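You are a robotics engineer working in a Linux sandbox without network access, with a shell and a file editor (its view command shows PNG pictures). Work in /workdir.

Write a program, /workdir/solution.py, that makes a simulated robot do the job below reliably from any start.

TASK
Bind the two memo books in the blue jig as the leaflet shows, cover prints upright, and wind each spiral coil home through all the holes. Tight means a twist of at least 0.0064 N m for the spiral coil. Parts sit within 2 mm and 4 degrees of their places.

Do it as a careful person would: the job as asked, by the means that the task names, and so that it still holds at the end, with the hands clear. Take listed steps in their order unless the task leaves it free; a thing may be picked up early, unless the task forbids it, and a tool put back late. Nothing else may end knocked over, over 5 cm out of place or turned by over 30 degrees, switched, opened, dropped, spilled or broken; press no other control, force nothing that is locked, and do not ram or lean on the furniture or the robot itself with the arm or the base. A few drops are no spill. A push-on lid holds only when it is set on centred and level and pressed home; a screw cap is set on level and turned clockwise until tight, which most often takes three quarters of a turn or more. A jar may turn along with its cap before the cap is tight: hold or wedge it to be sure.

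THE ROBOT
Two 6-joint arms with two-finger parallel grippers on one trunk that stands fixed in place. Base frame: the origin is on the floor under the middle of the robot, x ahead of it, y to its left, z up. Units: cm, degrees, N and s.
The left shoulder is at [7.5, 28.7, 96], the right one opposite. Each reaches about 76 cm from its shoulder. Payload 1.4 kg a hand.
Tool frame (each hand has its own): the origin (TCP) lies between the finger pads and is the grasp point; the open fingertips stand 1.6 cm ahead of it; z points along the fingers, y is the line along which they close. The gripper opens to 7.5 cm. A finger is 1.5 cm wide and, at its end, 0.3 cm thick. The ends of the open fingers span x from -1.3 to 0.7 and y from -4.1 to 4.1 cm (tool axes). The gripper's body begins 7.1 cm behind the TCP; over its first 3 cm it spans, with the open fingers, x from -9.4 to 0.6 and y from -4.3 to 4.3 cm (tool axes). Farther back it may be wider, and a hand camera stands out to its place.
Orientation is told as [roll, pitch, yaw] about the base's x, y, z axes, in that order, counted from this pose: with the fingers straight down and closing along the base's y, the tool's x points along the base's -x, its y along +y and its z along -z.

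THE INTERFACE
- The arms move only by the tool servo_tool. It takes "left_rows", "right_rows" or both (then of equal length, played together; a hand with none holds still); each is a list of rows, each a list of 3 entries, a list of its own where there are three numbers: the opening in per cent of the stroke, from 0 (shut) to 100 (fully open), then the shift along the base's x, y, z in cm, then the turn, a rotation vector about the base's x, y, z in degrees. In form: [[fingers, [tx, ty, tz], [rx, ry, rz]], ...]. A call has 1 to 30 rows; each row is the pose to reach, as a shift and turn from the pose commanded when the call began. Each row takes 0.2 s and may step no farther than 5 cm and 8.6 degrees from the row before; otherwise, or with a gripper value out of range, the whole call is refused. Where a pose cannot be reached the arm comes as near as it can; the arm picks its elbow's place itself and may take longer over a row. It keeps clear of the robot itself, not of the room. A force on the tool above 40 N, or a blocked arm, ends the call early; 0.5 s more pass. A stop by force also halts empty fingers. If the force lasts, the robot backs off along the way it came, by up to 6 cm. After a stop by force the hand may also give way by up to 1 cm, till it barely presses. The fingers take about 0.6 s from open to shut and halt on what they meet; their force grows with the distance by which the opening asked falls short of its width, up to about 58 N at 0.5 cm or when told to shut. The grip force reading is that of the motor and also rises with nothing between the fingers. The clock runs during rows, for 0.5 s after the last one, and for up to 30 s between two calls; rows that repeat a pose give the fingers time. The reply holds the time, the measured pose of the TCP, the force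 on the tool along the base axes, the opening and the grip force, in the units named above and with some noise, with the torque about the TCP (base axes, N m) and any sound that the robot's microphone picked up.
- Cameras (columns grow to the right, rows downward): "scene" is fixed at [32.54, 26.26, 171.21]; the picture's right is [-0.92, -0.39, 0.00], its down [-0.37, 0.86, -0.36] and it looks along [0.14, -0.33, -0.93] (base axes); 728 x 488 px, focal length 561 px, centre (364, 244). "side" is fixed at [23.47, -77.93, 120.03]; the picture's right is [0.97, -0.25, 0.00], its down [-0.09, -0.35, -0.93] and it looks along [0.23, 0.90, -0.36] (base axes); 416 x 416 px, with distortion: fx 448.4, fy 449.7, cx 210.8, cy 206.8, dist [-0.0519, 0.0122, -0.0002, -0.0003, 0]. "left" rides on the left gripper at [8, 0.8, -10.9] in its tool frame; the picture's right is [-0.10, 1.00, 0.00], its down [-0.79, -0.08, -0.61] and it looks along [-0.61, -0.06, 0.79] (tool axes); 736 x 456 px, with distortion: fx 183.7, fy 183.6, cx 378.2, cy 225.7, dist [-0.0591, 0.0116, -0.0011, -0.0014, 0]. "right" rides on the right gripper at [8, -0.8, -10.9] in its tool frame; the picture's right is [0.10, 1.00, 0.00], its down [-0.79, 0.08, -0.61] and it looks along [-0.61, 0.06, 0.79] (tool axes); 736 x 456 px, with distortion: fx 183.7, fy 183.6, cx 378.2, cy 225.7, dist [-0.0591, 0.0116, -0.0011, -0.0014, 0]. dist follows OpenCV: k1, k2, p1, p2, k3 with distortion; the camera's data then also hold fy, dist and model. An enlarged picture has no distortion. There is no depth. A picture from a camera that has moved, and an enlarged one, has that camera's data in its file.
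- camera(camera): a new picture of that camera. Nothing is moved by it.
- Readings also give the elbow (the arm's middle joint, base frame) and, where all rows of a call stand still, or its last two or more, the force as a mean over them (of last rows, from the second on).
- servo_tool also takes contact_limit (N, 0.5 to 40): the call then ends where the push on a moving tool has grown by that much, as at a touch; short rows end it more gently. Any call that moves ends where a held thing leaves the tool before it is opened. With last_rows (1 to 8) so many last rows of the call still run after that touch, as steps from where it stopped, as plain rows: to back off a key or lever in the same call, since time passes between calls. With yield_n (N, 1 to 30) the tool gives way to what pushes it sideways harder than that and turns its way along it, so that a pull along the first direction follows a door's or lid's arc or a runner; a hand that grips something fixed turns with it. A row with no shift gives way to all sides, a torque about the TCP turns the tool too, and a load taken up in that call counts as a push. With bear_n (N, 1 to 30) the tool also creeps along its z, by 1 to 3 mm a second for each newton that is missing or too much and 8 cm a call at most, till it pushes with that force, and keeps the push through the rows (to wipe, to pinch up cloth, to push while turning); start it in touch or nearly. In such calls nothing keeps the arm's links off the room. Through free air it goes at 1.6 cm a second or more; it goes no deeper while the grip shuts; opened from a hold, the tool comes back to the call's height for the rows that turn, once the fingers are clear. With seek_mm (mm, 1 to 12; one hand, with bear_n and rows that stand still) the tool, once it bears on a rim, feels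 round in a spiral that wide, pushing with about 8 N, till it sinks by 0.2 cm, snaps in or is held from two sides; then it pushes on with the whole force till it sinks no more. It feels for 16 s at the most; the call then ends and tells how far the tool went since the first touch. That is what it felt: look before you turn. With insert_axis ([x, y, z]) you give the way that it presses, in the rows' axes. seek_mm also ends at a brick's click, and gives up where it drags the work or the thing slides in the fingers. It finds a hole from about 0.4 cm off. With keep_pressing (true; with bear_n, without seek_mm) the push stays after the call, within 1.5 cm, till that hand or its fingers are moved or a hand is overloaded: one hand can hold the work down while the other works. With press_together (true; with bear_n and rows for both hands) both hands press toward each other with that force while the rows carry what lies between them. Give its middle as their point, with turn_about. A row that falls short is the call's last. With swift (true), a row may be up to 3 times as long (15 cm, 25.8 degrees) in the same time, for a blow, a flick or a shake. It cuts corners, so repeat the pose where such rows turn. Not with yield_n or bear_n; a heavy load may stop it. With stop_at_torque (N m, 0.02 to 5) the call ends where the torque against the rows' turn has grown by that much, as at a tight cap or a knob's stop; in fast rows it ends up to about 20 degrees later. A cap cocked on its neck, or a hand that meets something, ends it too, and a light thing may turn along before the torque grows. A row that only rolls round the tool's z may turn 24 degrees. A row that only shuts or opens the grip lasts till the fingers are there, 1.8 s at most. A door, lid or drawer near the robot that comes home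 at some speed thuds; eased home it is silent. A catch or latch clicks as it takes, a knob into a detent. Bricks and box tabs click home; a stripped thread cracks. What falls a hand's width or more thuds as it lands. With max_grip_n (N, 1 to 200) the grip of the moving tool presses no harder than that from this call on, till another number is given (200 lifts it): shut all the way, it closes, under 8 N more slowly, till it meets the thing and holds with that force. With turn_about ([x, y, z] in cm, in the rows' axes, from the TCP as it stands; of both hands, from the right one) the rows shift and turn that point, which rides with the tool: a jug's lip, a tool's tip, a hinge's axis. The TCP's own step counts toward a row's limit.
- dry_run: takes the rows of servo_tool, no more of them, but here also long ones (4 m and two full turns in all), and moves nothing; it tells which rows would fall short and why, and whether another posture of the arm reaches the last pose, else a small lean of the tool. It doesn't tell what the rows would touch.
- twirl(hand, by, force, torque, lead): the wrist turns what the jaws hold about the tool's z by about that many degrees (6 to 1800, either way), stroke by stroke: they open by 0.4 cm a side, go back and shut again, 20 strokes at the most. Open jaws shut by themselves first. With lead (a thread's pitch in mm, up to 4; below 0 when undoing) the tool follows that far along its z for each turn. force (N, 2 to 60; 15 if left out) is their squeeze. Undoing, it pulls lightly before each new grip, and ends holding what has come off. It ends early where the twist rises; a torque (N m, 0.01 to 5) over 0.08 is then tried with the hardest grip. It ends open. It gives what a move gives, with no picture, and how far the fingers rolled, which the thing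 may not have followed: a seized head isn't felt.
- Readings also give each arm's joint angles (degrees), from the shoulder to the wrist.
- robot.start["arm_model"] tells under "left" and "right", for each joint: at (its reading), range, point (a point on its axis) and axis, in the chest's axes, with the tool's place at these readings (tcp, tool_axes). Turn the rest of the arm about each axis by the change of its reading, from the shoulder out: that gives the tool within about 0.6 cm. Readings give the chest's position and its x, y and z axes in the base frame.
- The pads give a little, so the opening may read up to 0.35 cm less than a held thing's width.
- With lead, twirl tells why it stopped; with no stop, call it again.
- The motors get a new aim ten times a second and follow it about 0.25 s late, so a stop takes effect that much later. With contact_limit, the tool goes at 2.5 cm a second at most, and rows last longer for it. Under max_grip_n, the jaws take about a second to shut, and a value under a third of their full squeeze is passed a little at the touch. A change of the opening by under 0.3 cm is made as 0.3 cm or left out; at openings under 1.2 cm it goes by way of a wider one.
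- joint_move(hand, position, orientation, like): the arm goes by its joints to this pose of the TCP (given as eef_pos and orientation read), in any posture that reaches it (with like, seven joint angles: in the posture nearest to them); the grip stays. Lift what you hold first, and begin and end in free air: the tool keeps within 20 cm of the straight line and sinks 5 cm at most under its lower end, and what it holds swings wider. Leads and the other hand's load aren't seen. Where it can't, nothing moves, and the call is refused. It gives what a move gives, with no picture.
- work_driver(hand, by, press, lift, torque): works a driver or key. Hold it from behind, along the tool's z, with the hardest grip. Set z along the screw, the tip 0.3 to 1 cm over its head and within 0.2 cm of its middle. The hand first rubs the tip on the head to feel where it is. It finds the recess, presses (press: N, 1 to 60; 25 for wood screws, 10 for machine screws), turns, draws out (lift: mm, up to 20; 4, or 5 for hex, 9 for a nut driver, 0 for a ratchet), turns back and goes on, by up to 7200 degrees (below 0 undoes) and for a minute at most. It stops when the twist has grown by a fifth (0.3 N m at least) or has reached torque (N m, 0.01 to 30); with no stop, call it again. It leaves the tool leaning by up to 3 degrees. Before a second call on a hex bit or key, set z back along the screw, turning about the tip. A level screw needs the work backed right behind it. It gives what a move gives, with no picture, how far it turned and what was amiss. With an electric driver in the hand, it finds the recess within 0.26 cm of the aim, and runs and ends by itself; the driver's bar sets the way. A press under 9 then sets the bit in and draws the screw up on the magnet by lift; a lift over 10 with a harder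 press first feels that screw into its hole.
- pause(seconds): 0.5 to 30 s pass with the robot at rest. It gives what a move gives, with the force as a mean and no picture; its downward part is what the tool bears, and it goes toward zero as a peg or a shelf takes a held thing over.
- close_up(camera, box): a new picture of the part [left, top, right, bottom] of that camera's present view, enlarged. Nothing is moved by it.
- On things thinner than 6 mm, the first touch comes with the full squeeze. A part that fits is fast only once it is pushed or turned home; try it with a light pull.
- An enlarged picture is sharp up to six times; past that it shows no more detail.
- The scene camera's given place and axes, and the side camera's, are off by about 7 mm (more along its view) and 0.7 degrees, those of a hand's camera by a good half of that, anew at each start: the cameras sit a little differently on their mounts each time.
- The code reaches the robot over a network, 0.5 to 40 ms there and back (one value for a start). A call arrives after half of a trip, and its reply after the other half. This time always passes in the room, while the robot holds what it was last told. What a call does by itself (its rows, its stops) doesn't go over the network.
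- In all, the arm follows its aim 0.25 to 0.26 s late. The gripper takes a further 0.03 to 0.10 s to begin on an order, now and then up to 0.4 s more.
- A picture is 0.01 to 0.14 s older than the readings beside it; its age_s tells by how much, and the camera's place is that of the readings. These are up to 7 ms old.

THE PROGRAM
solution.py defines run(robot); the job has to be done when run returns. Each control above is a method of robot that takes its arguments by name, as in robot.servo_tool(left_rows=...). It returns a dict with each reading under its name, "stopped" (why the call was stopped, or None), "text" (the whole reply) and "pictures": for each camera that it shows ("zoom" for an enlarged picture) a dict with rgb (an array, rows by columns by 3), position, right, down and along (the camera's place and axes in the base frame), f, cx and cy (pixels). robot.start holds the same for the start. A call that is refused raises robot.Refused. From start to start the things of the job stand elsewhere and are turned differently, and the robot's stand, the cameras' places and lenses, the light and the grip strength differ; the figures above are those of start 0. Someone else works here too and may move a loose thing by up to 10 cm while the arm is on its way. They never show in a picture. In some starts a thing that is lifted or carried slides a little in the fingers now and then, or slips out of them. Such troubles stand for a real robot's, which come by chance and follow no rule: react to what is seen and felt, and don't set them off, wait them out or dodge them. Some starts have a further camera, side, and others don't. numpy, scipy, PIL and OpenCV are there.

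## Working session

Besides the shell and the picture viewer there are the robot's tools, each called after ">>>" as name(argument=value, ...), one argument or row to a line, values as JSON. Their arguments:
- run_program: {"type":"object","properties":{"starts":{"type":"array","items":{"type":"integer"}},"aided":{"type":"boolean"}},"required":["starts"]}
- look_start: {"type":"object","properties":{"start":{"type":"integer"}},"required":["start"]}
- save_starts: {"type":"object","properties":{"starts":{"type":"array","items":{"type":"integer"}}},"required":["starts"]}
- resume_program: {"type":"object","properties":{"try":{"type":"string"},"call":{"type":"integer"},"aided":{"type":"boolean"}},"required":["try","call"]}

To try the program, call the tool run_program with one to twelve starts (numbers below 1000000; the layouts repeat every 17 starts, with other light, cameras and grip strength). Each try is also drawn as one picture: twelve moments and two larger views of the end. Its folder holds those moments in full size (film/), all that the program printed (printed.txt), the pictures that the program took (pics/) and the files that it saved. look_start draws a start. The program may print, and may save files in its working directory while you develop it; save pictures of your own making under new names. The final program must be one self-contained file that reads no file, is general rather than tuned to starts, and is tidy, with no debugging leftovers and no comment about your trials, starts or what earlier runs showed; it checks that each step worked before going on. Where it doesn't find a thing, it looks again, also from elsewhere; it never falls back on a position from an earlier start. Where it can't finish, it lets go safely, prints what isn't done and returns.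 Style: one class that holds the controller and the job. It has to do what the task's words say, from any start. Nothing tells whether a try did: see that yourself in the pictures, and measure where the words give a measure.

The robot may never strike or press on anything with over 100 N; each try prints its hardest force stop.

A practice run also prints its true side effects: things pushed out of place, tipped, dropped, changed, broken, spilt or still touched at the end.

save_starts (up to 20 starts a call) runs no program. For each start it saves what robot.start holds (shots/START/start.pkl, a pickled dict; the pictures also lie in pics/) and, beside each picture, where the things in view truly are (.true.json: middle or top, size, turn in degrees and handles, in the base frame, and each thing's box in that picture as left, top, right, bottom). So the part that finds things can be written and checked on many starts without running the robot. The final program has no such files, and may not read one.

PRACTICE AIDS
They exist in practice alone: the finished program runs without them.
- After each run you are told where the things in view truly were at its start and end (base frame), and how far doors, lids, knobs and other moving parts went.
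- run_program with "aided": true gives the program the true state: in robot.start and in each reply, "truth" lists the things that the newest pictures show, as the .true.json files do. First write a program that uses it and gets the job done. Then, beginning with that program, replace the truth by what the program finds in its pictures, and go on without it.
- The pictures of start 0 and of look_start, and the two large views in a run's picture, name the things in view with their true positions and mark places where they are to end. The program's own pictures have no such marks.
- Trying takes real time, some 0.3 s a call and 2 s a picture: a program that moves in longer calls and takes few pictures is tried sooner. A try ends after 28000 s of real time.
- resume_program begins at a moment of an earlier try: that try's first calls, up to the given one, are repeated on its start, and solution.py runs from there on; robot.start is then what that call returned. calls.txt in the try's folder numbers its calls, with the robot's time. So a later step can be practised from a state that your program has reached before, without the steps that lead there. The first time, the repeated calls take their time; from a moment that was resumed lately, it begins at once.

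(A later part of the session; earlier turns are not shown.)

```bash
cd /workdir; sed -n 1,400p tools/bind.py
```

```text
from base import *

SIDES = ("left", "right")
TABLE_TOP = 74.0
OUTWARD = {"left": 1, "right": -1}
OTHER = {"left": "right", "right": "left"}
DOWN = np.diag([-1.0, 1, -1])
DEAD_BAND = np.array([0.32, 0.03, 0.78, 0.77, 0.68, 0.6])    # degrees; the shoulder's is per cm of the hand's reach
PLAY = np.array([0.185, 0.06, 0, 0.06, 0.07, 0.07])          # how far a link may trail its motor
SAG = np.array([0, -0.16, -0.2, 0, 0, 0])
WANDER = 0.45
SHEET_NAMES = ("back board", "squared block", "ruled block", "cover")
HOME = 7.1                                                   # how far down a coil's tip goes from the top of its book
HOVER = (-1.5, 0, 3.3)                                       # where a coil's tip waits, from the mouth of its book
LENS = np.array([8, 0, -10.9])
FURNITURE = solid([(corners, ANY) for corners in (                                  # in the jig's axes
    box((-60, 40), (-70, 70), (-9, 0)),                                             # table
    [(x, y, z) for y in (-35, 35) for x, z in ((4.5, 0), (24, 27), (40, 0))],       # leaflet
    box((-29, -22.5), (36, 41), (0, 90)), box((-90, -23), (36, 80), (0, 33)), box((-90, -23), (41, 80), (0, 90)))], 99)


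def leaning(heading, pitch):
    """Tool axes with the fingers turned from straight down toward a heading."""
    return turn(Z * heading) @ turn(-Y * pitch) @ DOWN


def viewpoint(point, target, below=14, heading=None):
    """The pose at a point from which a hand's camera sees a target, so many degrees clear of the fingers."""
    way, pitch = target - point, 0
    heading = np.degrees(np.arctan2(way[1], way[0])) if heading is None else heading
    for _ in range(4):
        ray = (target - carry(pose(point, leaning(heading, pitch)), LENS)) @ turn(Z * heading)
        pitch = max(0, np.degrees(np.arctan2(ray[0], -ray[2])) + below - 33)
    return pose(point, leaning(heading, pitch))


def blend(A, B, count):
    step = gap(A, B)
    return [A @ nudge(step * (k + 1) / count) for k in range(count)]


def shifted(T, shift):
    return pose(shift) @ T


def squared_up(held):
    """A sheet's pose in a tool's axes once the fingers have shut on it."""
    normal, along = Y * np.sign(held[1, 0]), unit(held[:3, 1] * (1, 0, 1))
    return pose(held[:3, 3] * (1, 0, 1), np.c_[normal, along, np.cross(normal, along)])


class Binder:
    def __init__(self, robot):
        self.robot, self.now, self.stale = robot, dict(robot.start), False
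        self.arms, self.things, self.slots = {}, {}, {}
        self.x, self.cov = np.zeros(0), np.zeros((0, 0))
        self.laid = dict.fromkeys(SIDES, 0)
        self.pegged, self.doubted = [-4, 4], set()
        for side in SIDES:
            lens = view_of(robot.start["pictures"][side])
            arm = self.arms[side] = Record(chain=chain_of(robot.start, side), way=np.zeros(6), stuck=np.zeros(6),
                                           read=None, opening=7.5, table=None,
                                           lens=lens, mount=inverse(self.reading(side)) @ lens.place)
            arm.links = arm.seen = arm.aim = self.motors(side)
            self.unknown(side, [2] * 5 + [4] + [WANDER] * 6 + [0.4] * 3)
            self.unknown(side + " mount", [0.3] * 6)

    # ------------------------------------------------------------ what is believed

    def unknown(self, name, spread):
        if name not in self.slots:
            self.slots[name] = slice(len(self.x), len(self.x) + len(spread))
            self.x, self.cov = np.pad(self.x, (0, len(spread))), np.pad(self.cov, (0, len(spread)))
        s = self.slots[name]
        self.x[s] = self.cov[s] = self.cov[:, s] = 0
        self.loosen(name, spread)

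    def loosen(self, name, spread):
        self.cov[self.slots[name], self.slots[name]] += np.diag(np.square(spread))

    def expect(self, name, body, place, spread, holder=None, **notes):
        self.things[name] = Record(body=body, place=place, holder=holder, **notes)
        self.unknown(name, spread)

    def where(self, name, x=None):
        x = self.x if x is None else x
        thing = self.things[name]
        place = thing.place @ nudge(x[self.slots[name]])
        if thing.holder is None:
            return place
        return (self.tool if thing.holder in SIDES else self.where)(thing.holder, x) @ place

    def reading(self, side):
        angles = Rotation.from_euler("xyz", self.now[side + "_orientation"], degrees=True)
        return pose(self.now[side + "_eef_pos"], angles.as_matrix() @ DOWN)

    def motors(self, side):
        """The motors' angles, refined from the tool's pose, which reads finer than they do."""
        arm, read = self.arms[side], (*self.now[side + "_eef_pos"], *self.now[side + "_orientation"])
        if arm.read != read:
            rough = np.array(self.now[side + "_joint angles"])[arm.chain.used]
            arm.read, arm.motors = read, solve(arm.chain, self.reading(side), rough, -3)[0]
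        return arm.motors

    def joints(self, side):
        arm, motors = self.arms[side], self.motors(side)
        arm.links = np.clip(arm.links, motors - PLAY, motors + PLAY)
        return arm.links

    def kept(self, side, q):
        """How much of the arm's local error, as last seen, still holds at q."""
        return np.exp(-np.sum((q - self.arms[side].seen) ** 2) / 55 ** 2)

    def true_chain(self, side, q, x=None):
        chain, e = self.arms[side].chain, (self.x if x is None else x)[self.slots[side]]
        return Record(at=chain.at - e[:6] - self.kept(side, q) * e[6:12], points=chain.points + e[12:],
                      tool=shifted(chain.tool, e[12:]), axes=chain.axes, limits=chain.limits)

    def tool(self, side, x=None, q=None):
        q = self.joints(side) if q is None else q
        return forward(self.true_chain(side, q, x), q)[0]

    def camera(self, side, x=None):
        x = self.x if x is None else x
        return self.tool(side, x) @ self.arms[side].mount @ nudge(x[self.slots[side + " mount"]])

    def age(self, side):
        arm, q = self.arms[side], self.joints(side)
        if np.abs(q - arm.seen).max() > 0.15:
            kept, s = self.kept(side, q), slice(self.slots[side].start + 6, self.slots[side].start + 12)
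            self.x[s] *= kept
            self.cov[s] *= kept
            self.cov[:, s] *= kept
            self.cov[s, s] += np.eye(6) * (WANDER ** 2 * (1 - kept ** 2) + 0.06 ** 2)
            arm.seen = q

    # ------------------------------------------------------------ seeing

    def call(self, name, **arguments):
        reply = getattr(self.robot, name)(**arguments)
        self.now.update(reply)
        self.stale = name in ("camera", "close_up")
        return reply

    def picture(self, side, points=None, border=2.0):
        """A picture by a hand's camera, enlarged to these points of the room if any are given."""
        arm = self.arms[side]
        if self.stale:
            self.call("pause", seconds=0.5)          # an arm may creep on, and a picture comes without readings
        if points is None:
            view = view_of(self.call("camera", camera=side)["pictures"][side])
        else:
            seen = carry(inverse(self.camera(side)), points)
            seen = seen[seen[:, 2] > np.maximum(2, 0.4 * np.abs(seen[:, :2]).max(1))]
            if not len(seen):
                return self.picture(side)
            pixels, rim = project(arm.lens, seen), border * arm.lens.f / seen[:, 2:]
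            low = np.clip((pixels - rim).min(0), 0, arm.lens.size - 60)
            high = np.clip((pixels + rim).max(0), low + 60, arm.lens.size)
            reply = self.call("close_up", camera=side, box=[*map(float, low), *map(float, high)])
            view = view_of(reply["pictures"]["zoom"])
        if arm.table is None:
            ground = np.array([(x, y, TABLE_TOP) for x in np.arange(32, 56, 0.7) for y in np.arange(-20, 30, 0.7)])
            arm.table = table_chroma(view, carry(inverse(view.place), ground))
        view.table, view.side = arm.table, side
        for each in SIDES:
            self.age(each)
        return view

    def trough(self, side, x=None):
        return self.where("jig", x) @ station(1 if side == "left" else 0)

    def seat(self, side, layer):
        return self.trough(side) @ pose((-sum(THICK[:layer]) - THICK[layer] / 2, 6.4, 0))

    def scenery(self, without=()):
        """The bodies on the table and the hands, with their poses."""
        found = {name: (thing.body, self.where(name)) for name, thing in self.things.items()}
        for side in SIDES:
            found[side + " hand"] = (solid(hand_parts(self.now[side + "_opening"]), 99), self.tool(side))
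            if self.laid[side]:
                stack = box((-sum(THICK[:self.laid[side]]), 0), (0, 12.75), (0, 7.6))
                tint = sheet_tint(side, self.laid[side] - 1)
                found[side + " sheet"] = (solid([(stack, tint)], 99), self.trough(side))
        return [item for name, item in found.items() if name not in without]

    def weigh(self, view, body, place, others, least=0.3, near=None):
        """Fit a body to a picture, starting from its believed pose, and take the result into the belief.

        Gives the share of its edges that were found, or 0 where the fit is no good."""
        def seen(x):
            return inverse(self.camera(view.side, x)) @ place(x)
        T0, C = seen(self.x), inverse(self.camera(view.side))
        pivot = pose(body.point.mean(0) * (1 - (body.wire > 0) * (X + Y)))
        H = slopes(lambda x: gap(T0 @ pivot, seen(x) @ pivot), self.x)[1]
        rough = np.diag(np.square([0.015] * 3 + [0.1] * 3))
        spread = H @ self.cov @ H.T + rough
        search = 1.5 * spread + 4 * rough
        if near is not None:
            search = np.linalg.inv(np.linalg.inv(search) + np.diag(1 / np.square(near)))
        self.search = search
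        hiding = [(other, C @ at, 0.25) for other, at in others]
        sight = view, body, lambda v: T0 @ pivot @ nudge(v) @ inverse(pivot), lambda v: hiding
        v, G, share = settle([sight], np.zeros(6), search)
        for other, lead in ((search / 12, 0.08), (search + np.diag(np.square([0.4] * 3 + [1] * 3)), 0.15)):
            if share < 0.66 and near is None and not body.wire:
                fit = settle([sight], np.zeros(6), other)
                if fit[2] > max(share + lead, 0.55):
                    self.note("second fit", lead, share, fit[2], fit[0])
                    (v, G, share), search = fit, other
        if v @ np.linalg.solve(spread + 4 * rough, v) > 25 and share > 0.66:
            self.loosen(view.side, [0] * 6 + [0.5] * 6 + [0] * 3)
            spread = H @ self.cov @ H.T + rough
        pull = (G + np.linalg.inv(search)) @ v
        mix = np.linalg.inv(np.eye(6) + G @ spread)
        surprise = float(v @ np.linalg.solve(spread + 4 * rough, v))
        good = share >= least and surprise < 60
        self.note_fit(view, body, T0, T0 @ pivot @ nudge(v) @ inverse(pivot), hiding, v, G, share, surprise, good)
        if good:
            gain = self.cov @ H.T @ mix
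            self.x = self.x + gain @ pull
            self.cov = self.cov - gain @ G @ H @ self.cov
            self.cov = (self.cov + self.cov.T) / 2
        return share * good

    def note_fit(self, *a):
        pass

    def spot(self, view, name, **options):
        return self.weigh(view, self.things[name].body, lambda x: self.where(name, x), self.scenery([name]), **options)

    def look(self, side, *names, border=2.5, **options):
        """Measure these things with a hand's camera; tells whether all of them were found."""
        points = np.vstack([carry(self.where(name), self.things[name].body.point[::5]) for name in names])
        view = self.picture(side, points, border)
        return all([self.spot(view, name, **options) for name in names])

    def look_at_fingers(self, side):
        fingers = solid(finger_parts(self.now[side + "_opening"], 2), 0.07)
        up = fingers.point[:, 2]
        fingers = thinned(fingers, (up > -3.2) & ((np.abs(fingers.along[:, 2]) > 0.3) | (up > 1.5)))
        view = self.picture(side, carry(self.tool(side), fingers.point), 1.2)
        return self.weigh(view, fingers, lambda x: self.tool(side, x), [])

    def discover(self, view, name, body, xs, ys, yaws):
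        """Search a picture for a thing on the table, and measure it."""
        camera, before = self.camera(view.side), self.things.pop(name, None)
        level = self.where("jig")[2, 3] if "jig" in self.things else TABLE_TOP
        hand = inverse(camera) @ self.tool(view.side)
        covers = [carry(hand, corners) for corners, _ in finger_parts(self.now[view.side + "_opening"])]
        covers += [carry(inverse(camera) @ self.where(known), thing.body.corners)
                   for known, thing in self.things.items() if known not in self.doubted]
        for score, x, y, yaw in seek(view, camera, body, level, xs, ys, yaws, covers):
            self.note("seek", name, score, x, y, yaw)
            if score > 0.42:
                spread = [3, 3, 0.15, 0.1, 0.1, 2 if name == "jig" else 8]
                self.expect(name, body, pose((x, y, level), turn(Z * yaw)), spread)
                if self.look(view.side, name, border=2, least=0.35, near=[1, 1, 1, 4, 4, 6]):
                    return True
                del self.things[name]
        if before:
            self.expect(name, before.body, before.place, [0] * 6)
        return False

    # ------------------------------------------------------------ moving

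    def angles(self, side, goal, q=None, margin=2.0):
        """The joint readings at which the tool truly has a pose, and by how much they miss it."""
        q = self.joints(side) if q is None else q
        for _ in range(2):
            q, miss = solve(self.true_chain(side, q), goal, q, margin)
        return q, miss

    def drive(self, side, path, slack=False):
        """Play joint angles as rows, with each joint led by its dead band; with slack, the others rest."""
        arm, first = self.arms[side], self.joints(side)
        aims, turned = [arm.aim], first
        for q in path:
            moved = np.abs(q - turned) > (0.01 if slack else 0.2)
            way = np.where(moved, np.sign(q - turned), 0 if slack else arm.way)
            arm.way, arm.links = way, np.where(way != arm.way, turned, arm.links)
            T, points, _ = forward(arm.chain, q)
            band = PLAY + DEAD_BAND * [1, np.hypot(*(carry(T, -11 * Z) - points[1])[:2]), 1, 1, 1, 1]
            band += slack * 0.17 * np.clip(arm.stuck * arm.way, 0, 4)
            turned, aim = np.where(moved, q, turned), q + SAG + arm.way * band
            step = gap(forward(arm.chain, aims[-1])[0], forward(arm.chain, aim)[0])
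            count = int(1 + max(np.linalg.norm(step[:3]) / 4.2, np.linalg.norm(step[3:]) / 7.5))
            aims += list(np.linspace(aims[-1], aim, count + 1)[1:])
        aims += aims[-1:] * 2
        for k in range(0, len(aims) - 1, 30):
            origin, *part = [forward(arm.chain, aim)[0] for aim in aims[k:k + 31]]
            rows = [[arm.opening / 0.075, (T[:3, 3] - origin[:3, 3]).tolist(),
                     turn_vector(T[:3, :3] @ origin[:3, :3].T).tolist()] for T in part]
            if not self.servo(side, rows):
                why = self.now["stopped"] or "out of reach"
                raise RuntimeError("a move of the %s arm was cut short (%s)" % (side, why))
        short = (self.joints(side) - first) * arm.way < 0.3 * np.abs(path[-1] - first)
        arm.aim, arm.stuck = aims[-1], slack * short * arm.way * (1 + np.maximum(0, arm.stuck * arm.way))

    def servo(self, side, rows, **options):
        """Play rows; where they are cut short, the pose that was reached becomes the commanded one."""
        reply = self.call("servo_tool", **{side + "_rows": rows}, **options)
        short = SIDES if reply["stopped"] else [side] * ("out of reach" in reply["text"])
        for each in short:
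            self.arms[each].aim, self.arms[each].way = self.motors(each) + SAG, np.zeros(6)
        if short and not reply["stopped"]:
            self.call("joint_move", hand=side, position=list(self.now[side + "_eef_pos"]),
                      orientation=list(self.now[side + "_orientation"]), like=list(self.now[side + "_joint angles"]))
        return not short

    def grip(self, side, opening, force=200):
        arm = self.arms[side]
        arm.opening = min(opening, 7.5)
        self.servo(side, [[arm.opening / 0.075, [0, 0, 0], [0, 0, 0]]] * 2, max_grip_n=force)
        return self.now[side + "_opening"]

    def trace(self, side, poses, q=None, margin=2.0):
        """Joint angles along a list of poses, and the worst miss."""
        path, worst = [], 0
        for T in poses:
            q, miss = self.angles(side, T, q, margin)
            path.append(q)
            worst = max(worst, miss)
        return path, worst

    def line(self, side, *goals, step=0.8):
        poses = [self.tool(side)]
        for goal in goals:
            way = gap(poses[-1], goal)
            poses += blend(poses[-1], goal, int(1 + max(np.linalg.norm(way[:3]), np.linalg.norm(way[3:]) / 4) / step))
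        path, miss = self.trace(side, poses[1:])
        if miss > 2.5:
            raise RuntimeError("a move is out of the %s arm's reach" % side)
        self.drive(side, path)

    def home_in(self, side, goal, point=(0, 0, 0), within=0.15, tries=5):
        """Correct the arm until a point of the tool is where the goal puts it."""
        arm = self.arms[side]
        for _ in range(tries):
            miss = gap(self.tool(side) @ pose(point), goal @ pose(point))
            if np.linalg.norm(miss[:3]) < within and np.linalg.norm(miss[3:]) < 1:
                return True
            q, wanted = self.joints(side), self.angles(side, goal)[0]
            _, points, axes = forward(arm.chain, q)
            lever = np.maximum(8, np.linalg.norm(np.cross(axes, carry(goal, point) - points), axis=1))
            error = np.abs(np.radians(wanted - q)) * lever
            self.drive(side, [np.where(error >= min(error.max(), within / 2), wanted, q)], slack=True)
        return False

    def obstacles(self, side, without=()):
        """What a hand has to keep clear of: bodies with their poses."""
        found = self.scenery([side + " hand", side + " load", *without])
        found.append((solid([(box((-30, 18), (-60, 60), (60, 93)), ANY)], 99), np.eye(4)))
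        if OTHER[side] + " hand" not in without:
            joints, link = self.links(OTHER[side], self.joints(OTHER[side])), box(*[(-4, 4)] * 3)
            limbs = [(np.vstack([link + a, link + b]), ANY) for a, b in zip(joints, joints[1:])]
            found.append((solid(limbs, 99), np.eye(4)))
        if "jig" in self.things:
            found.append((FURNITURE, self.where("jig")))
        if "peg board" in self.things and "coils" not in without:
            peg = solid([(post(0.95, 0, 11), ANY)], 99)
            found += [(peg, self.where("peg board") @ pose(Y * y)) for y in self.pegged]
        return found

    def outline(self, side, opening=None, slip=2):
        """Points on a hand and on what it holds, also where that may slip to, in the tool's axes."""
        opening = self.now[side + "_opening"] if opening is None else opening
        lens = carry(self.arms[side].mount, box((-1.5, 1.5), (-1.5, 1.5), (-1.5, 1.5)))
        hand = solid(hand_parts(opening) + [(lens, ANY)], 0.5)
        points = [hand.point, hand.corners, np.linspace((0, 0, -11), LENS, 8)]
        if side + " load" in self.things:
            held = inverse(self.tool(side)) @ self.where(side + " load")
            points += [carry(held, self.things[side + " load"].body.point[::3] - down * Z) for down in (0, slip)]
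        return np.vstack(points)

    @staticmethod
    def room_left(points, poses, obstacles):
        """About the least distance of moving points from the obstacles."""
        points, least = np.vstack([carry(T, points) for T in poses]), np.inf
        for body, place in obstacles:
            local = carry(inverse(place), points)
            least = min([least] + [(local @ p[:, :3].T + p[:, 3]).max(1).min() for p in body.planes])
        return least

    def links(self, side, q):
        """The elbow and the joints of the wrist."""
        return forward(self.true_chain(side, q), q)[1][2:]

    def arm_room(self, side, path, obstacles):
        """About the least distance of a moving forearm and wrist from the obstacles."""
        joints = np.array([self.links(side, q) for q in path])
        points = np.vstack([*np.linspace(joints[:, 0], joints[:, 1], 9), joints[:, 2], joints[:, 3]])
        return self.room_left(points, [np.eye(4)], obstacles) - 4.6

    def hardship(self, side, opening, without=()):
        """A function that tells how badly a list of poses lacks room, reach or bend (a stretched elbow sways)."""
        points, obstacles = self.outline(side, opening), self.obstacles(side, without)

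        def lack(poses, room=1.8):
            path, miss = self.trace(side, poses, self.arms[side].chain.at, 3)
```

```bash
cd /workdir; sed -n 400,780p tools/bind.py
```

```text
            path, miss = self.trace(side, poses, self.arms[side].chain.at, 3)
            least = min(self.room_left(points, poses, obstacles), self.arm_room(side, path, obstacles))
            return 3 * max(0, room - least) + 5 * miss + (max(0, 46 - min(q[2] for q in path)) / 11) ** 2
        return lack

    def travel(self, side, goal):
        """Go to a pose through free air, over whatever stands in the way."""
        q0, points, obstacles = self.joints(side), self.outline(side), self.obstacles(side)
        q1, miss = self.angles(side, goal, self.arms[side].chain.at)
        if miss > 1:
            raise RuntimeError("a pose is out of the %s arm's reach" % side)
        ends = [self.tool(side), self.tool(side, q=q1)]
        need = min(2.15, self.room_left(points, ends, obstacles), self.arm_room(side, [q0, q1], obstacles)) - 0.15
        detours = [(-0.3 * up, 0, up) for up in (0, 4, 8, 13)] + [(3, -inward * OUTWARD[side], 8) for inward in (5, 10)]
        best = None
        for pair in sorted(((a, b) for a in detours for b in detours), key=lambda pair: np.abs(pair).sum()):
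            stops = [q0] + [self.angles(side, shifted(T, shift), q)[0]
                            for T, q, shift in zip(ends, (q0, q1), pair) if any(shift)] + [q1]
            path = [q for a, b in zip(stops, stops[1:])
                    for q in np.linspace(a, b, 2 + int(np.linalg.norm(b - a) / 4.5))[1:]]
            room = min(self.room_left(points, [self.tool(side, q=q) for q in path], obstacles),
                       self.arm_room(side, path, obstacles))
            if best is None or room > best[0]:
                best = room, path
            if room >= need:
                break
        self.note("travel", side, "room", best[0], "need", need, np.round(pair).astype(int).tolist() if np.any(pair) else "", "q", q1)
        if best[0] < min(need, 0.3):
            raise RuntimeError("no free way for the %s arm" % side)
        self.drive(side, best[1])

    def note(self, *a):
        pass

    def waiting_place(self, side):
        if "jig" not in self.things:
            return np.array([35, 13 * OUTWARD[side], TABLE_TOP + 28])
        x, y, z = self.where("jig")[:3, 3]
        return np.array([max(x - 22, 32), y + 16 * OUTWARD[side], z + 27])

    def stand_by(self, side):
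        """Wait out of the other hand's way, with a view of the jig."""
        point = self.waiting_place(side)
        target = carry(self.where("jig"), (0, -2 * OUTWARD[side], 4)) if "jig" in self.things else point + (20, 0, -28)
        self.travel(side, viewpoint(point, target))

    def make_way(self, side):
        """Wait well aside, so that the other hand can reach across."""
        x, y, z = self.waiting_place(side)
        out = OUTWARD[side]
        self.travel(side, pose((min(x, 34), out * max(22, out * y), z), leaning(-10 * out, 25)))

    # ------------------------------------------------------------ finding things

    def find(self, name, sides, body, xs, ys, yaws):
        """Search a part of the table for a thing, from one place after another."""
        middle = np.array([np.mean(xs), np.mean(ys), TABLE_TOP])
        for forth, aside, up in ((-2, 0, 0), (3, -5, -4), (-2, 6, 4), (6, 3, 0)):
            for side in sides:
                point = self.waiting_place(side) + (forth, aside * OUTWARD[side], up)
                hardship = self.hardship(side, None)
                options = [(inward / 50 + below / 20, viewpoint(point, middle, below, -inward * OUTWARD[side]))
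                           for inward in (0, 20, 40, 60) for below in (14, 24, 34)]
                place = cheapest(options, lambda T: hardship([T]))[1]
                if self.angles(side, place, self.arms[side].chain.at)[1] > 1:
                    continue
                self.travel(side, place)
                view = self.picture(side)
                if "jig" in self.things:
                    self.spot(view, "jig")
                found = self.discover(view, name, body, xs, ys, yaws)
                self.stand_by(side)
                if found:
                    return self.doubted.discard(name)
        raise RuntimeError("the %s isn't to be found" % name)

    def find_rack(self, side):
        x, y, _ = self.where("jig")[:3, 3]
        ys = y + np.sort(np.array([4, 40]) * OUTWARD[side])
        self.find(side + " rack", [side], rack(side, self.laid[side]), (x - 31, x + 6), ys, np.arange(-63, 64, 9))

    def find_board(self):
        x, y, _ = self.where("jig")[:3, 3]
        self.find("peg board", SIDES, peg_board(), (x - 31, x - 3), (y - 22, y + 22), np.arange(-63, 64, 9))

    def survey(self):
        """Find the jig, and learn from it and from the fingers how the arms and cameras truly stand."""
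        for side in sorted(SIDES, key=lambda side: OUTWARD[side] * self.tool(side)[1, 3]):
            self.stand_by(side)
            self.picture(side)
            self.look_at_fingers(side)
        self.find("jig", SIDES, jig(), (35, 75), (-20, 30), (-6, 0, 6))
        for side in SIDES:
            out = OUTWARD[side]
            self.spot(self.picture(side), "jig")
            point = self.where("jig")[:3, 3] + (-9, 9 * out, 20)
            self.travel(side, pose(point, turn(-Y * 20) @ leaning(-90 * out, 30)))
            self.look(side, "jig", border=5)
            self.grip(side, 2.4)
            self.look_at_fingers(side)
            self.find_rack(side)
        self.find_board()

    def confirm(self, side, name, *more, **options):
        """Measure a loose thing that a hand has come to; it has to be where it was."""
        if not self.look(side, name, *more, least=0.45, **options):
            self.doubted.add(name)
            raise RuntimeError("the %s isn't as it was" % name)

    def check_load(self, side):
        """Make sure that a hand still holds its load, and measure how that now lies in the fingers."""
        load = side + " load"
        for eye in (OTHER[side], OTHER[side], OTHER[side], side):
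            if self.now[side + "_opening"] < self.things[load].width:
                break
            self.loosen(load, np.minimum(self.things[load].slides, [0.1] * 3 + [1] * 3))
            view = self.picture(eye, carry(self.where(load), self.things[load].body.corners), 4)
            self.spot(view, "jig")
            before = self.x.copy(), self.cov.copy()
            firm = self.spot(view, load, least=0.42, near=[1, 1, 1, 5, 5, 5])
            if firm > 0.85:
                return
            after, (self.x, self.cov) = (self.x, self.cov), before
            self.loosen(load, self.things[load].slides)
            if self.spot(view, load, least=max(0.76, firm + 0.12) if firm else 0.55):
                return
            if firm:
                self.x, self.cov = after
                return
        raise RuntimeError("the %s hand's load isn't to be seen" % side)

    # ------------------------------------------------------------ the sheets

    def plan_sheet(self, side, layer):
        """The grasp (in the sheet's axes) and the tilt over the jig that suit both the rack and the jig."""
        out, sheet = OUTWARD[side], self.where(side + " rack") @ slot(layer)
        near_rack = self.hardship(side, 2.4, [side + " rack", OTHER[side] + " hand"])
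        near_jig = self.hardship(side, 2.4, ["jig", side + " sheet", OTHER[side] + " hand"])

        def grasp(facing, lean, along, height, slant=0):
            return pose((0, along * out, height), turn(-Y * slant) @ leaning(-90 * out * facing, lean))

        def at_rack(facing, lean, along, height, slant):
            return near_rack([sheet @ grasp(facing, lean, along, up, slant) for up in (height, 9, 12)])

        def at_jig(facing, lean, along, height, tilt):
            T = self.seat(side, layer) @ pose(axes=turn(Y * (tilt - LEAN))) @ grasp(facing, lean, along, height)
            return near_jig([T, shifted(T, (1.5, 0, 4)), shifted(T, (3.5, 0, 1.5))])

        def both_places(*hold):
            found[hold] = (cheapest([(slant ** 2 / 15, *hold, slant) for slant in (0, 3, 5, 7)], at_rack),
                           cheapest([(abs(tilt + 14) / 8, *hold, tilt) for tilt in (-14, -10, -18, -22, -26)], at_jig))
            return found[hold][0][0] + found[hold][1][0]

        found = {}
        holds = product((1, -1), (45, 36, 28, 20, 10, 0, -12), (-3, -1, 1, 3), (5, 6.5))
        _, *hold = cheapest([(2.5 * (facing < 0) + abs(lean - 28) / 25 + abs(along - 1) / 5 + (height - 5) / 1.5,
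                              facing, lean, along, height) for facing, lean, along, height in holds], both_places)
        slant, tilt = (option[-1] for option in found[tuple(hold)])
        self.note("plan", side, layer, _, hold, slant, tilt)
        return grasp(*hold, slant), tilt

    def fetch_sheet(self, side, layer):
        name = side + " rack"
        if name in self.doubted:
            self.find_rack(side)
        grasp, tilt = self.plan_sheet(side, layer)
        self.grip(side, 2.4)

        def goal(height=grasp[2, 3]):
            return shifted(self.where(name) @ slot(layer) @ grasp, (height - grasp[2, 3]) * Z)

        self.travel(side, goal(12))
        self.loosen(name, [0.2, 0.2, 0, 0, 0, 1])
        self.confirm(side, name)
        self.line(side, goal(10.2), step=0.5)
        self.confirm(side, name)
        self.home_in(side, goal(9.9), within=0.4, tries=3)
        self.line(side, goal(8.6), step=0.4)
        self.note("astride", gap(goal(8.6), self.tool(side)))
        if abs(gap(goal(8.6), self.tool(side))[1]) > 0.9:
            raise RuntimeError("the %s hand isn't astride its sheet" % side)
        self.line(side, goal(), step=0.5)
        self.home_in(side, goal(), within=0.2, tries=3)
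        held = squared_up(inverse(self.tool(side)) @ self.where(name) @ slot(layer))
        self.mark("closing", side)
        if not THICK[layer] - 0.175 < self.grip(side, 0, 25) < THICK[layer] + 0.15:
            self.doubted.add(name)
            raise RuntimeError("the %s hand has missed its sheet" % side)
        self.expect_sheet(side, layer, held, tilt)
        self.things[name].body = rack(side, layer + 1)
        self.line(side, shifted(self.tool(side), 5.5 * Z), step=0.6)
        self.mark("lifted", side)

    def expect_sheet(self, side, layer, held, tilt):
        self.expect(side + " load", solid(sheet_parts(side, layer), 0.09, True), held, [0.05, 0.15, 0.15, 1, 0.7, 0.7],
                    side, width=THICK[layer] - 0.175, slides=[0.02, 0.6, 0.6, 5, 0.2, 0.2],
                    source=(side + " rack", slot(layer)), tilt=tilt, touching=False)

    def mark(self, *a):
        pass

    def fingertip(self, side, layer, axes, offset, front, along, up):
        """The tool's pose with the fingers' ends, offset toward the jig's back, at a point before a sheet's seat."""
        point = carry(self.seat(side, layer), (-front, along, up))
        return pose(point - axes @ (Y * np.sign(axes[0, 1]) * offset + 1.6 * Z), axes)

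    def set_sheet(self, side, layer):
        """Lower the held sheet into the trough, leaning forward, slide it to the end stop and tip it back."""
        load, thick = side + " load", THICK[layer]
        tilt = self.things[load].tilt

        def goal(front, up, along=0.0):
            """The tool's pose with the sheet's rear lower edge so far from its seat."""
            edge = self.seat(side, layer) @ pose((thick / 2 - front, along, up), turn(Y * (tilt - LEAN)))
            return edge @ pose(-X * thick / 2) @ inverse(self.where(load)) @ self.tool(side)

        slant = np.radians(LEAN - tilt)
        free = 1.24 - sum(THICK[:layer]) - thick / np.cos(slant)
        floor = max(thick * np.sin(slant), 0.64 - free / np.tan(slant))
        along, deep = 0.05, -0.15
        for limit in (0.15, 0.19, 0.23, 0.27):
            self.travel(side, goal(2.5, 6.3))
            self.look(side, "jig")
            self.loosen(load, [0, 0.5, 1, 2, 0, 0])
            self.check_load(side)
            self.line(side, goal(0.7, 3.6, along))
            self.check_load(side)
            self.look(side, "jig", load)
            self.mark("over", side)
            self.home_in(side, goal(0.35, 3.3, along), point=(inverse(self.tool(side)) @ self.where(load))[:3, 3])
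            self.line(side, goal(deep - 0.1, 2.9, along), goal(deep, 1.6, along), goal(deep, floor + 0.1, along),
                      goal(deep, floor - 0.05, along - 0.7), step=0.27)
            self.note("felt", gap(self.seat(side, layer), self.where(load)))
            self.look(side, "jig")
            self.loosen(load, [0.02, 0.1, 0.1, 2, 0.2, 0.2])
            self.look(OTHER[side], "jig", load, border=1, near=[1, 1, 1, 5, 5, 5])
            back, off, up, askew, *_ = gap(self.seat(side, layer), self.where(load))
            self.note("down", gap(self.seat(side, layer), self.where(load)), "floor", floor, "along", along)
            self.mark("try", side)
            if up < floor + 2 * limit and back > -limit - free / 2 and abs(askew) < 3.5 and abs(off) < limit:
                break
            along = np.clip(along - np.clip(askew if abs(askew) > 2.5 else off / 2, -0.15, 0.15), -0.2, 0.35)
            deep += np.clip(back, -0.15, 0)
            self.line(side, shifted(self.tool(side), 3.5 * Z))
        else:
            raise RuntimeError("a sheet doesn't go down between the stops of the %s trough" % side)
        self.line(side, goal(deep, floor - 0.15, off - 0.15), step=0.3)
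        self.mark("down", side)
        axes = self.tool(side)[:3, :3]
        along = (inverse(self.seat(side, layer)) @ self.tool(side) @ pose(1.6 * Z))[1, 3]
        self.grip(side, 1.25)
        del self.things[load]
        self.laid[side] = layer + 1
        arc = [(thick / 2 + r * np.sin(a), r * np.cos(a))
               for a, r in zip(np.linspace(slant, np.arcsin((1.4 - thick) / 6.7), 4)[1:], (6.2, 6.5, 6.7))]
        self.line(side, *[self.fingertip(side, layer, axes, -0.62, front, along, up)
                          for front, up in arc + [(0.9 - thick / 2, 7.8), (1.5, 9.3)]], step=0.5)
        self.mark("laid", side)

    def press_sheet(self, side, layer):
        """Press a sheet flat against the back wall with the shut fingers."""
        hardship, face = self.hardship(side, 0, ["jig", side + " sheet", OTHER[side] + " hand"]), THICK[layer] / 2 - 0.3

        def at(front, up, tilt, lean, along):
            axes = turn(-Y * tilt) @ leaning(-90 * OUTWARD[side], lean)
            return self.fingertip(side, layer, axes, 0.3, front, along * OUTWARD[side], up)

        def penalty(*slant):
            return hardship([at(2.2, 9, *slant), at(1.1, 3.4, *slant), at(face, 2.9, *slant)])

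        slants = product((8, 14, 22, 30, 38), (5, 16, 28, 38), (-1.5, 0, 1.5))
        _, *slant = cheapest([(abs(tilt - 14) / 12 + abs(lean - 28) / 25 + abs(along) / 3, tilt, lean, along)
                              for tilt, lean, along in slants], penalty)
        self.note("plan press", _, slant)
        self.grip(side, 0, 25)
        self.travel(side, at(2.2, 9, *slant))
        self.look(side, "jig")
        self.line(side, at(1.1, 3.4, *slant), step=1)
        self.line(side, at(face, 3.2, *slant), at(face, 2.9, *slant), step=0.3)
        self.line(side, at(1.3, 3.4, *slant), at(2.2, 9.5, *slant), step=1)
        self.mark("pressed", side)

    def touch_top(self, side, along, opening, behind):
        """Set the rear fingertip down on top of a book, behind its front sheet's middle; gives its tilt and height."""
        layer, corner = self.laid[side] - 1, np.array([0.49, 0, 1.6])
        hardship = self.hardship(side, opening, ["jig", side + " sheet", OTHER[side] + " hand"])

        def at(up, tilt, lean):
            axes = turn(Y * tilt) @ leaning(-90 * OUTWARD[side], lean)
            return self.fingertip(side, layer, axes, opening / 2, -behind, along, 7.6 + up) @ pose(-corner * X)

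        def penalty(*slant):
            return hardship([at(0, *slant), at(3.2, *slant), shifted(at(0, *slant), (-2, 0, 6))])

        _, *slant = cheapest([(abs(tilt + 10) / 8 + abs(lean - 28) / 25, tilt, lean)
                              for tilt, lean in product((-10, -14, -18, -22, -26), (36, 28, 20, 10, 0))], penalty)
        self.note("touch", _, slant, along, opening)
        self.stand_by(side)
        self.grip(side, opening)
        self.travel(side, at(3.2, *slant))
        self.look(side, "jig")
        self.line(side, at(2.3, *slant), step=0.4)
        self.home_in(side, at(2.1, *slant), corner)
        self.line(side, at(-0.4, *slant), step=0.25)
        short = carry(self.tool(side), corner) - carry(at(0, *slant), corner)
        self.note("landed", short @ self.trough(side)[:3, :3])
        return slant[0], short @ self.trough(side)[:3, 2]

    def reseat_sheet(self, side, low, high):
        """Take a front sheet out again by the strip of it that stands above the others, or push a slight one down."""
        layer, along = self.laid[side] - 1, 4.8 * np.clip((high - low) / 0.3, -1, 1)
        slight, upward = max(low, high) < 0.35, self.trough(side)[:3, 2]
        tilt, short = self.touch_top(side, along, *((0, 0) if slight else (1.6, THICK[layer] / 2 + 0.35)))
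        if slight or short > max(low, high) - 0.2:
            return self.line(side, shifted(self.tool(side), 3.5 * upward), step=0.4)
        strip = pose((0, along, 7.6))
        sheet = self.seat(side, layer) @ pose(Z * (low + high) / 2, turn(X * np.degrees((high - low) / 12.7)))
        held = squared_up(inverse(self.tool(side)) @ sheet @ strip) @ inverse(strip)
        self.note("pinch", self.grip(side, 0, 25))
        self.line(side, shifted(self.tool(side), upward), step=0.25)
        self.note("pinch", self.now[side + "_opening"])
        if not THICK[layer] - 0.175 < self.now[side + "_opening"] < THICK[layer] + 0.15:
            raise RuntimeError("the %s hand has missed the edge of its sheet" % side)
        self.things.pop(side + " sheet", None)
        self.laid[side] = layer
        self.expect_sheet(side, layer, held, tilt)
        free = self.seat(side, layer) @ pose(1.8 * Z, turn(Y * (tilt - LEAN))) @ inverse(held)
        self.line(side, free, shifted(free, (-0.3, 0, 3)), step=0.4)
        self.note("pinch", self.now[side + "_opening"])
        self.mark("pulled", side)

    def sheet_error(self, side, book):
        """How far the front sheet of a book is from its seat: along the trough, and upward at its two ends."""
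        name, layer = book + " sheet", self.laid[book] - 1
        seat = inverse(self.where("jig")) @ self.seat(book, layer) @ pose((-0.04, -0.03, 0.04), turn(Y * 0.6))
        view = self.picture(side, carry(self.trough(book), box((-2, 1), (-2, 15), (-2, 10))), 1)
        self.spot(view, "jig")
        self.expect(name, solid(sheet_parts(book, layer), 0.06, True), seat, [0.06, 0.5, 0.4, 3, 0.7, 0.3], "jig")
        if not self.spot(view, name, least=0.5):
            return None
        ends = carry(inverse(self.where("jig") @ seat) @ self.where(name), [(0, -6.35, 0), (0, 6.35, 0)])
        return (ends[:, 1].mean(), *ends[:, 2]) if ends[:, 2].min() > -0.3 else None

    def lay(self, side, layer):
        """Bring a sheet from its rack to its seat."""
        def seated(error, limit):
            return error and -0.22 < error[0] < limit + 0.04 and max(error[1:]) < limit

        for limit in (0.2, 0.22, 0.24, 0.26):
            if self.laid[side] == layer:
                if side + " load" not in self.things:
                    self.fetch_sheet(side, layer)
                self.set_sheet(side, layer)
            self.press_sheet(side, layer)
            self.stand_by(side)
            error = self.sheet_error(side, side)
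            self.note("error", side, layer, np.array(error or 9.))
            if seated(error, limit):
                return
            self.watch(side, carry(self.seat(side, layer), 4 * Z), 36)
            second = self.sheet_error(side, side) or error or self.sheet_error(OTHER[side], side)
            self.note("error", side, layer, np.array(second or 9.))
            if seated(second, limit):
                return
            if second is None:
                break
            _, low, high = error or second
            if limit < max(low, high) < 1.6:
                self.reseat_sheet(side, low, high)
        raise RuntimeError("a sheet of the %s book isn't in its seat" % side)

    # ------------------------------------------------------------ the coils

    def plan_coil(self, book, peg):
        """The hand, its grasp on the coil and its heading over the book that suit both the peg and the book."""
        foot, mouth = self.where("peg board") @ pose((0, peg, 1.2)), self.where(book + " sheet") @ pose(MOUTH)
        others = [y for y in self.pegged if y != peg]
        self.pegged, both = others, self.pegged
        hardship = {side: self.hardship(side, 3.6, [OTHER[side] + " hand"]) for side in SIDES}
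        self.pegged = both
```

```bash
cd /workdir; sed -n 780,1125p tools/bind.py
```

```text
        self.pegged = both

        def grasp(lean, height, heading):
            return pose(height * Z, leaning(heading, lean)) @ pose(-0.3 * Z)

        def at_peg(side, lean, height, heading):
            T = pose(foot[:3, 3]) @ grasp(lean, height, heading)
            return hardship[side]([T, T @ pose(-4 * Z), shifted(T, 5 * Z)], 1.3)

        def at_book(side, lean, height, heading):
            T = grasp(lean, height, heading)
            return hardship[side]([mouth @ pose(at) @ T for at in ((0, 0, -0.3), Z, HOVER)], 1.2)

        def both_places(*hold):
            headings = [(abs(heading) / 90, *hold, heading) for heading in range(-90, 91, 15)]
            found[hold] = cheapest(headings, at_peg), cheapest([(2 * c, *rest) for c, *rest in headings], at_book)
            return found[hold][0][0] + found[hold][1][0]

        found = {}
        _, *hold = cheapest([((side != book) / 2 + (lean - 40) / 25 + (height - 3.2) / 2, side, lean, height)
                             for side, lean, height in product(SIDES, (40, 50, 60, 68), (3.2, 4.4, 6))], both_places)
        pick, enter = (option[-1] for option in found[tuple(hold)])
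        self.note("plan coil", _, hold, pick, enter)
        return hold[0], inverse(foot) @ pose(foot[:3, 3]) @ grasp(*hold[1:], pick), enter

    def find_ends(self, view, name, low, high):
        """Find where a coil begins on its screw line, between two heights."""
        heights, count = np.arange(low, high + WIRE_LENGTH, PITCH / 40), round(WIRE_LENGTH / PITCH * 40)
        C = inverse(self.camera(view.side))
        others = [(body, C @ at, 0.08) for body, at in self.scenery([name])]
        evidence = wire_evidence(view, C @ self.where(name), heights, others)
        score = np.convolve(evidence, np.ones(count), "valid")
        best = np.flatnonzero(score > score.max() - 1)
        self.note_ends(view, C @ self.where(name), heights, others, evidence, heights[best], score.max())
        self.things[name].body = coil(np.clip(self.things[name].body.foot, *heights[best[[0, -1]]] - 0.08))
        return self.things[name].body.foot

    def sight_coil(self, side, watcher):
        """Measure the coil in a hand, which may have slid down in the fingers; gives where it begins."""
        load = side + " load"
        view = self.picture(watcher, carry(self.foot(load), box((-1, 1), (-1, 1), (-4, 10))), 1)
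        self.spot(view, load)
        return self.find_ends(view, load, self.things[load].body.foot - 4, self.things[load].body.foot + 0.5)

    def foot(self, name):
        return self.where(name) @ pose(self.things[name].body.foot * Z)

    def fetch_coil(self, book):
        if "peg board" in self.doubted:
            self.find_board()
        peg = max(self.pegged, key=lambda y: OUTWARD[book] * self.where("peg board")[1, 1] * y)
        side, grasp, heading = self.plan_coil(book, peg)
        foot = pose((0, peg, 1.2))

        def goal():
            return pose(self.foot("coil")[:3, 3], self.where("peg board")[:3, :3]) @ grasp

        self.make_way(OTHER[side])
        self.grip(side, 3.6)
        self.travel(side, shifted(self.where("peg board") @ foot @ grasp @ pose(-4.5 * Z), 3 * Z))
        self.loosen("peg board", [0.5, 0.5, 0, 0, 0, 2])
        self.confirm(side, "peg board")
        self.expect("coil", coil(), foot, [0.12, 0.12, 0.3, 1, 1, 0.01], "peg board")
        self.confirm(side, "peg board", "coil", border=1.5)
        self.things["coil"].body = body = coil(0.2 - self.x[self.slots["coil"]][2])
        self.line(side, goal() @ pose(-3 * Z))
        self.confirm(side, "peg board", "coil", border=1.5)
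        self.line(side, goal(), step=0.5)
        self.look(side, "coil", border=1.5)
        self.home_in(side, goal())
        held = inverse(self.tool(side)) @ self.where("coil")
        del self.things["coil"]
        width = self.grip(side, 0, 20)
        self.note("width", width, "foot", body.foot)
        if abs(width - 1.72) > 0.25:
            self.doubted.add("peg board")
            raise RuntimeError("the %s hand has missed its coil" % side)
        self.pegged.remove(peg)
        self.expect(side + " load", body, held, [0.15, 0.15, 0.1, 1.5, 1.5, 0.01], side, width=1.3,
                    slides=[0.1, 0.1, 0.1, 1, 1, 0], source=("peg board", foot), heading=heading, touching=False)
        self.line(side, shifted(self.tool(side), 5 * Z), step=0.5)
        slid = body.foot - self.sight_coil(side, side)
        self.note("slid", slid)
        if slid > 0.7:
            self.line(side, shifted(self.tool(side), slid * Z), step=0.5)
        self.mark("picked", side)

    def watch(self, side, target, aside=72):
        """Put a hand where its camera sees a point of the jig from the hand's own side."""
        hardship = self.hardship(side, None)

        def place(angle, away, up):
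            return viewpoint(target + turn(Z * OUTWARD[side] * -angle) @ (-away * X) + up * Z, target, 22)

        _, *best = cheapest([(abs(angle - aside) / 30 + (away - 12) / 8 + (up - 8) / 8, angle, away, up)
                             for angle, away, up in product((72, 60, 48, 36), (12, 16, 21), (8, 12, 17))],
                            lambda *spot: hardship([place(*spot)], 4))
        self.note("watch", _, best)
        self.travel(side, place(*best))

    def mouth(self, book):
        return self.where(book + " sheet") @ pose(MOUTH)

    def enter_coil(self, book, side):
        """Rake the held coil over the book's edge until it has caught in the top hole."""
        load, cover = side + " load", book + " sheet"

        def held():
            return inverse(self.tool(side)) @ self.foot(load)

        def tip():
            return (inverse(self.mouth(book)) @ self.foot(load))[:3, 3]

        def over(*point):
            spin = self.things[load].heading - np.degrees(np.arctan2(held()[2, 1], held()[2, 0]))
            return self.mouth(book) @ pose(point, turn(Z * spin)) @ inverse(held())

        def rake(depth):
            """Draw the tip to and fro along the edge, a little farther back each time, until it sinks."""
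            self.line(side, over(-0.35, -0.3, 0.5), step=0.3)
            self.home_in(side, over(-0.35, -0.3, 0.4), point=held()[:3, 3], tries=2)
            self.line(side, over(-0.35, -0.3, depth), step=0.15)
            ends, highest = {-1: -0.55, 1: 0.55}, -np.inf
            self.probe(side, book, depth, tip())
            for k, x in enumerate(np.arange(-0.35, 0.45, 0.06)):
                way = (-1) ** k
                sweep = [over(x, y, depth) for y in np.linspace(ends[-way], ends[way], 11)[1:]]
                self.drive(side, self.trace(side, sweep)[0])
                self.probe(side, book, ends[way], tip())
                ends[way] = way * np.clip(way * ends[way] + 0.7 * (0.28 - way * tip()[1]), 0.3, 1.1)
                if way < 0:
                    if tip()[2] < max(depth + 0.1, highest - 0.13):
                        break
                    highest = max(highest, tip()[2])

        def lift():
            x, y, up = tip()
            for _ in range(3):
                if tip()[2] < max(up + 0.75, 0.4):
                    self.line(side, over(x, y, max(up + 0.9, 0.55, tip()[2] + 0.3)), step=0.2)

        def cover_lifted(slid=0.6):
            near = self.picture(side, carry(self.mouth(book), box((-1, 1), (-4, 1), (-3, 3 + tip()[2]))), 0.3)
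            starts = np.linspace((-0.1, 2.5, 6), (-0.1, 5, 6), 15)
            edge = 6 + reach_of_colour(near, inverse(self.camera(side)) @ self.where(cover), starts, Z)
            self.note("edge", edge, tip())
            if edge - 7.6 > max(0.3, tip()[2] - 0.2) and self.things[load].touching:
                return True
            self.spot(near, cover), self.spot(near, load)
            self.find_ends(near, load, self.things[load].body.foot - slid, self.things[load].body.foot + slid)
            far = self.picture(OTHER[side], carry(self.mouth(book), box((-1, 1), (-5, 1), (-3, 3))), 0.5)
            self.spot(far, cover), self.spot(far, load)
            return False

        if not self.things[load].touching:
            self.make_way(OTHER[side])
            self.travel(side, over(*HOVER))
            self.watch(OTHER[side], self.mouth(book)[:3, 3])
            for each in (OTHER[side], side):
                self.look(each, "jig", cover)
            self.sight_coil(side, side)
            self.check_load(side)
            for each in (side, OTHER[side]):
                self.look(each, cover, load)
            self.line(side, over(-0.5, 0, 1.8), step=0.5)
            cover_lifted(1.6)
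            self.line(side, over(-0.2, -0.25, 0.8), step=0.5)
            cover_lifted()
            self.mark("hover", side)
        depth = -0.3
        for _ in range(4):
            if not self.things[load].touching:
                self.things[load].touching = True
                rake(depth)
                depth = max(-0.6, depth - (0.2 if tip()[2] < depth + 0.1 else 0.04))
            sunk = tip()
            lift()
            self.loosen(load, [0.05, 0.05, 0.05, 0.5, 0.5, 0])
            if cover_lifted():
                self.line(side, over(*sunk), over(*sunk - 0.25 * Z), step=0.2)
                body = self.things[load].body
                axes = (inverse(self.mouth(book)) @ self.where(load))[:3, :3]
                place = pose(MOUTH) @ pose((-0.33 - body.foot) * Z, axes)
                self.things.pop(load)
                self.expect(book + " coil", body, place, [0.1, 0.1, 0.3, 1, 1, 0.01], cover)
                self.grip(side, 4)
                self.line(side, self.tool(side) @ pose(-3.5 * Z))
                self.mark("caught", side)
                return
            self.things[load].touching = False
        raise RuntimeError("the coil doesn't catch in the %s book" % book)

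    def wind_coil(self, book):
        """Roll the coil down with one finger, then twist it tight."""
        name, cover = book + " coil", book + " sheet"

        def finger(lean, heading, along, off, up):
            """The tool's pose by the lowest corner of its left finger, which is so far off the coil's left side."""
            corner = pose(axes=turn(Z * heading)) @ pose((along, 0.88 + off, up), leaning(0, lean))
            return self.mouth(book) @ corner @ pose((-0.49, -2, -1.6))

        def penalty(side, *slant):
            return hardship[side]([finger(*slant, *at) for at in ((-3, 0.6, 3), (0, 0, 1.4), (3, 0, 0.8))]
                                  + [finger(slant[0], slant[1] + swing, 1.5, 1.1, 0.9) for swing in (-15, 15)], 1.2)

        def depth():
            """How far the coil's tip is down from the top of the book."""
            view = self.picture(side, carry(self.mouth(book), box((-1, 1), (-5, 1), (-8, 10))), 0.5)
            self.loosen(cover, [0.03, 0.05, 0.03, 0.1, 0.3, 0.1])
            self.spot(view, "jig"), self.spot(view, cover), self.spot(view, name)
            top = (inverse(self.where(name)) @ self.mouth(book))[2, 3]
            return top - self.find_ends(view, name, top - 8, top + 1)

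        def twist():
            """Turn the coil in a grip so light that the fingers slide once it is tight."""
            astride = finger(slant[0], slant[1] + 15, 1.5, 1.12, 0.9)
            self.line(side, astride)
            self.look(side, cover, name, border=0.5)
            self.home_in(side, finger(slant[0], slant[1] + 15, 1.5, 1.12, 0.9), tries=3)
            if abs(self.grip(side, 0, 3) - 1.72) > 0.25:
                raise RuntimeError("the %s hand has missed the coil in the book" % side)
            hold = inverse(self.mouth(book)) @ self.tool(side)
            arc = [self.mouth(book) @ pose(-Z * swing / 200, turn(-Z * swing)) @ hold for swing in (10, 20, 30)]
            self.line(side, *arc, step=0.5)
            self.probe2(side, book, 0)
            self.grip(side, 4)

        def stroke(count, press):
            rub = [(0, 0.5, 1.45), (0, -press, 1.4), (2.9, -press, 0.7), (2.9, 0.6, 0.8), (-0.3, 0.6, 1.55)]
            self.line(side, *[finger(*slant, *at) for at in rub * count], step=0.4)

        hardship = {side: self.hardship(side, 4, [cover, name, OTHER[side] + " hand"]) for side in SIDES}
        options = [((side != book) / 2 + (lean - 60) / 10 + abs(heading - 34) / 30, side, lean, heading)
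                   for side, lean, heading in product(SIDES, (60, 66, 72), range(2, 43, 8))]
        _, side, *slant = cheapest(options, penalty)
        self.note("plan wind", _, side, slant)
        self.make_way(OTHER[side])
        self.grip(side, 4)
        self.travel(side, finger(*slant, -3, 0.6, 3))
        self.look(side, "jig", cover)
        self.line(side, finger(*slant, -0.3, 0.6, 1.55))
        down, press = depth(), 0.55
        while down < HOME - 0.25:
            self.probe2(side, book, down)
            if press > 1.35:
                raise RuntimeError("the coil of the %s book doesn't turn" % book)
            count, before = int(np.clip((HOME + 0.4 - down) / 0.35, 1, 4)), down
            stroke(count, press)
            down = depth()
            press += 0.15 * (down < before + 0.2 * count)
        stroke(2, press)
        self.mark("wound", side)
        twist()
        twist()
        self.line(side, finger(*slant, -0.3, 0.6, 1.55))
        down = depth()
        self.probe2(side, book, down)
        self.line(side, finger(*slant, -3, 0.6, 3))
        self.mark("tight", side)
        if down < HOME - 0.25:
            raise RuntimeError("the coil of the %s book isn't home" % book)

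    def bind(self, book):
        """Bring a coil from its peg into a book, and wind it home."""
        if book + " coil" not in self.things:
            if not self.loaded():
                self.fetch_coil(book)
            self.enter_coil(book, self.loaded()[0])
        self.wind_coil(book)
        for side in SIDES:
            self.stand_by(side)

    # ------------------------------------------------------------ the job

    def loaded(self):
        return [side for side in SIDES if side + " load" in self.things]

    def withdraw(self):
        """After a setback, take the hands away from the work and see what they still hold."""
        self.things.pop("coil", None)
        for side in SIDES:
            load = self.things.get(side + " load")
            if load and self.grip(side, 0, 25) < load.width:
                self.doubted.add(load.source[0])
                self.pegged += [load.source[1][1, 3]] if load.body.wire else []
                del self.things[side + " load"]
            elif load and load.touching:
                return
            if side not in self.loaded():
                self.grip(side, max(2.4, self.now[side + "_opening"]))
            if self.tool(side)[2, 3] < TABLE_TOP + 20:
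                self.line(side, shifted(self.tool(side), 5 * Z) @ pose(-2 * Z * (side not in self.loaded())))
            self.stand_by(side)

    def let_go(self, side):
        """Set a load back where it came from, unless it rests on its book, and open the hand."""
        load = self.things[side + " load"]
        name, place = load.source

        def goal(up):
            T = self.where(name) @ place @ pose((up - getattr(load.body, "foot", 0)) * Z)
            return T @ inverse(self.where(side + " load")) @ self.tool(side)

        if not load.touching:
            self.travel(side, goal(4.5))
            self.loosen(name, [0.5, 0.5, 0, 0, 0, 2])
            self.look(side, name, side + " load")
            self.home_in(side, goal(4 if load.body.wire else 2.5), within=0.1)
            self.line(side, goal(0), step=0.4)
        self.grip(side, 3.6 if load.body.wire else 2.4)
        del self.things[side + " load"]

    def persist(self, step, *arguments):
        for left in (3, 2, 1, 0):
            try:
                return step(*arguments)
            except (RuntimeError, self.robot.Refused) as trouble:
                self.note("TROUBLE", trouble)
                if not left:
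                    raise
                print("Setback: %s." % trouble)
                self.withdraw()

    def work(self):
        steps = [("finding the jig and the parts", self.survey)]
        steps += [("laying the %s of the %s book" % (name, side), self.lay, side, layer)
                  for layer, name in enumerate(SHEET_NAMES) for side in SIDES]
        steps += [("binding the %s book" % book, self.bind, book) for book in SIDES]
        try:
            while steps:
                self.mark("step", steps[0][0])
                self.persist(*steps[0][1:])
                steps.pop(0)
            print("Both books are bound.")
        except (RuntimeError, self.robot.Refused) as trouble:
            print("Stopped: %s. Not done: %s." % (trouble, "; ".join(step[0] for step in steps)))
            releases = [(self.let_go, side) for side in self.loaded()]
            for step, *arguments in [(self.withdraw,), *releases, (self.withdraw,)]:
                try:
                    step(*arguments)
                except (RuntimeError, KeyError, self.robot.Refused) as trouble:
                    print("Clearing the hands was cut short: %s." % trouble)
```

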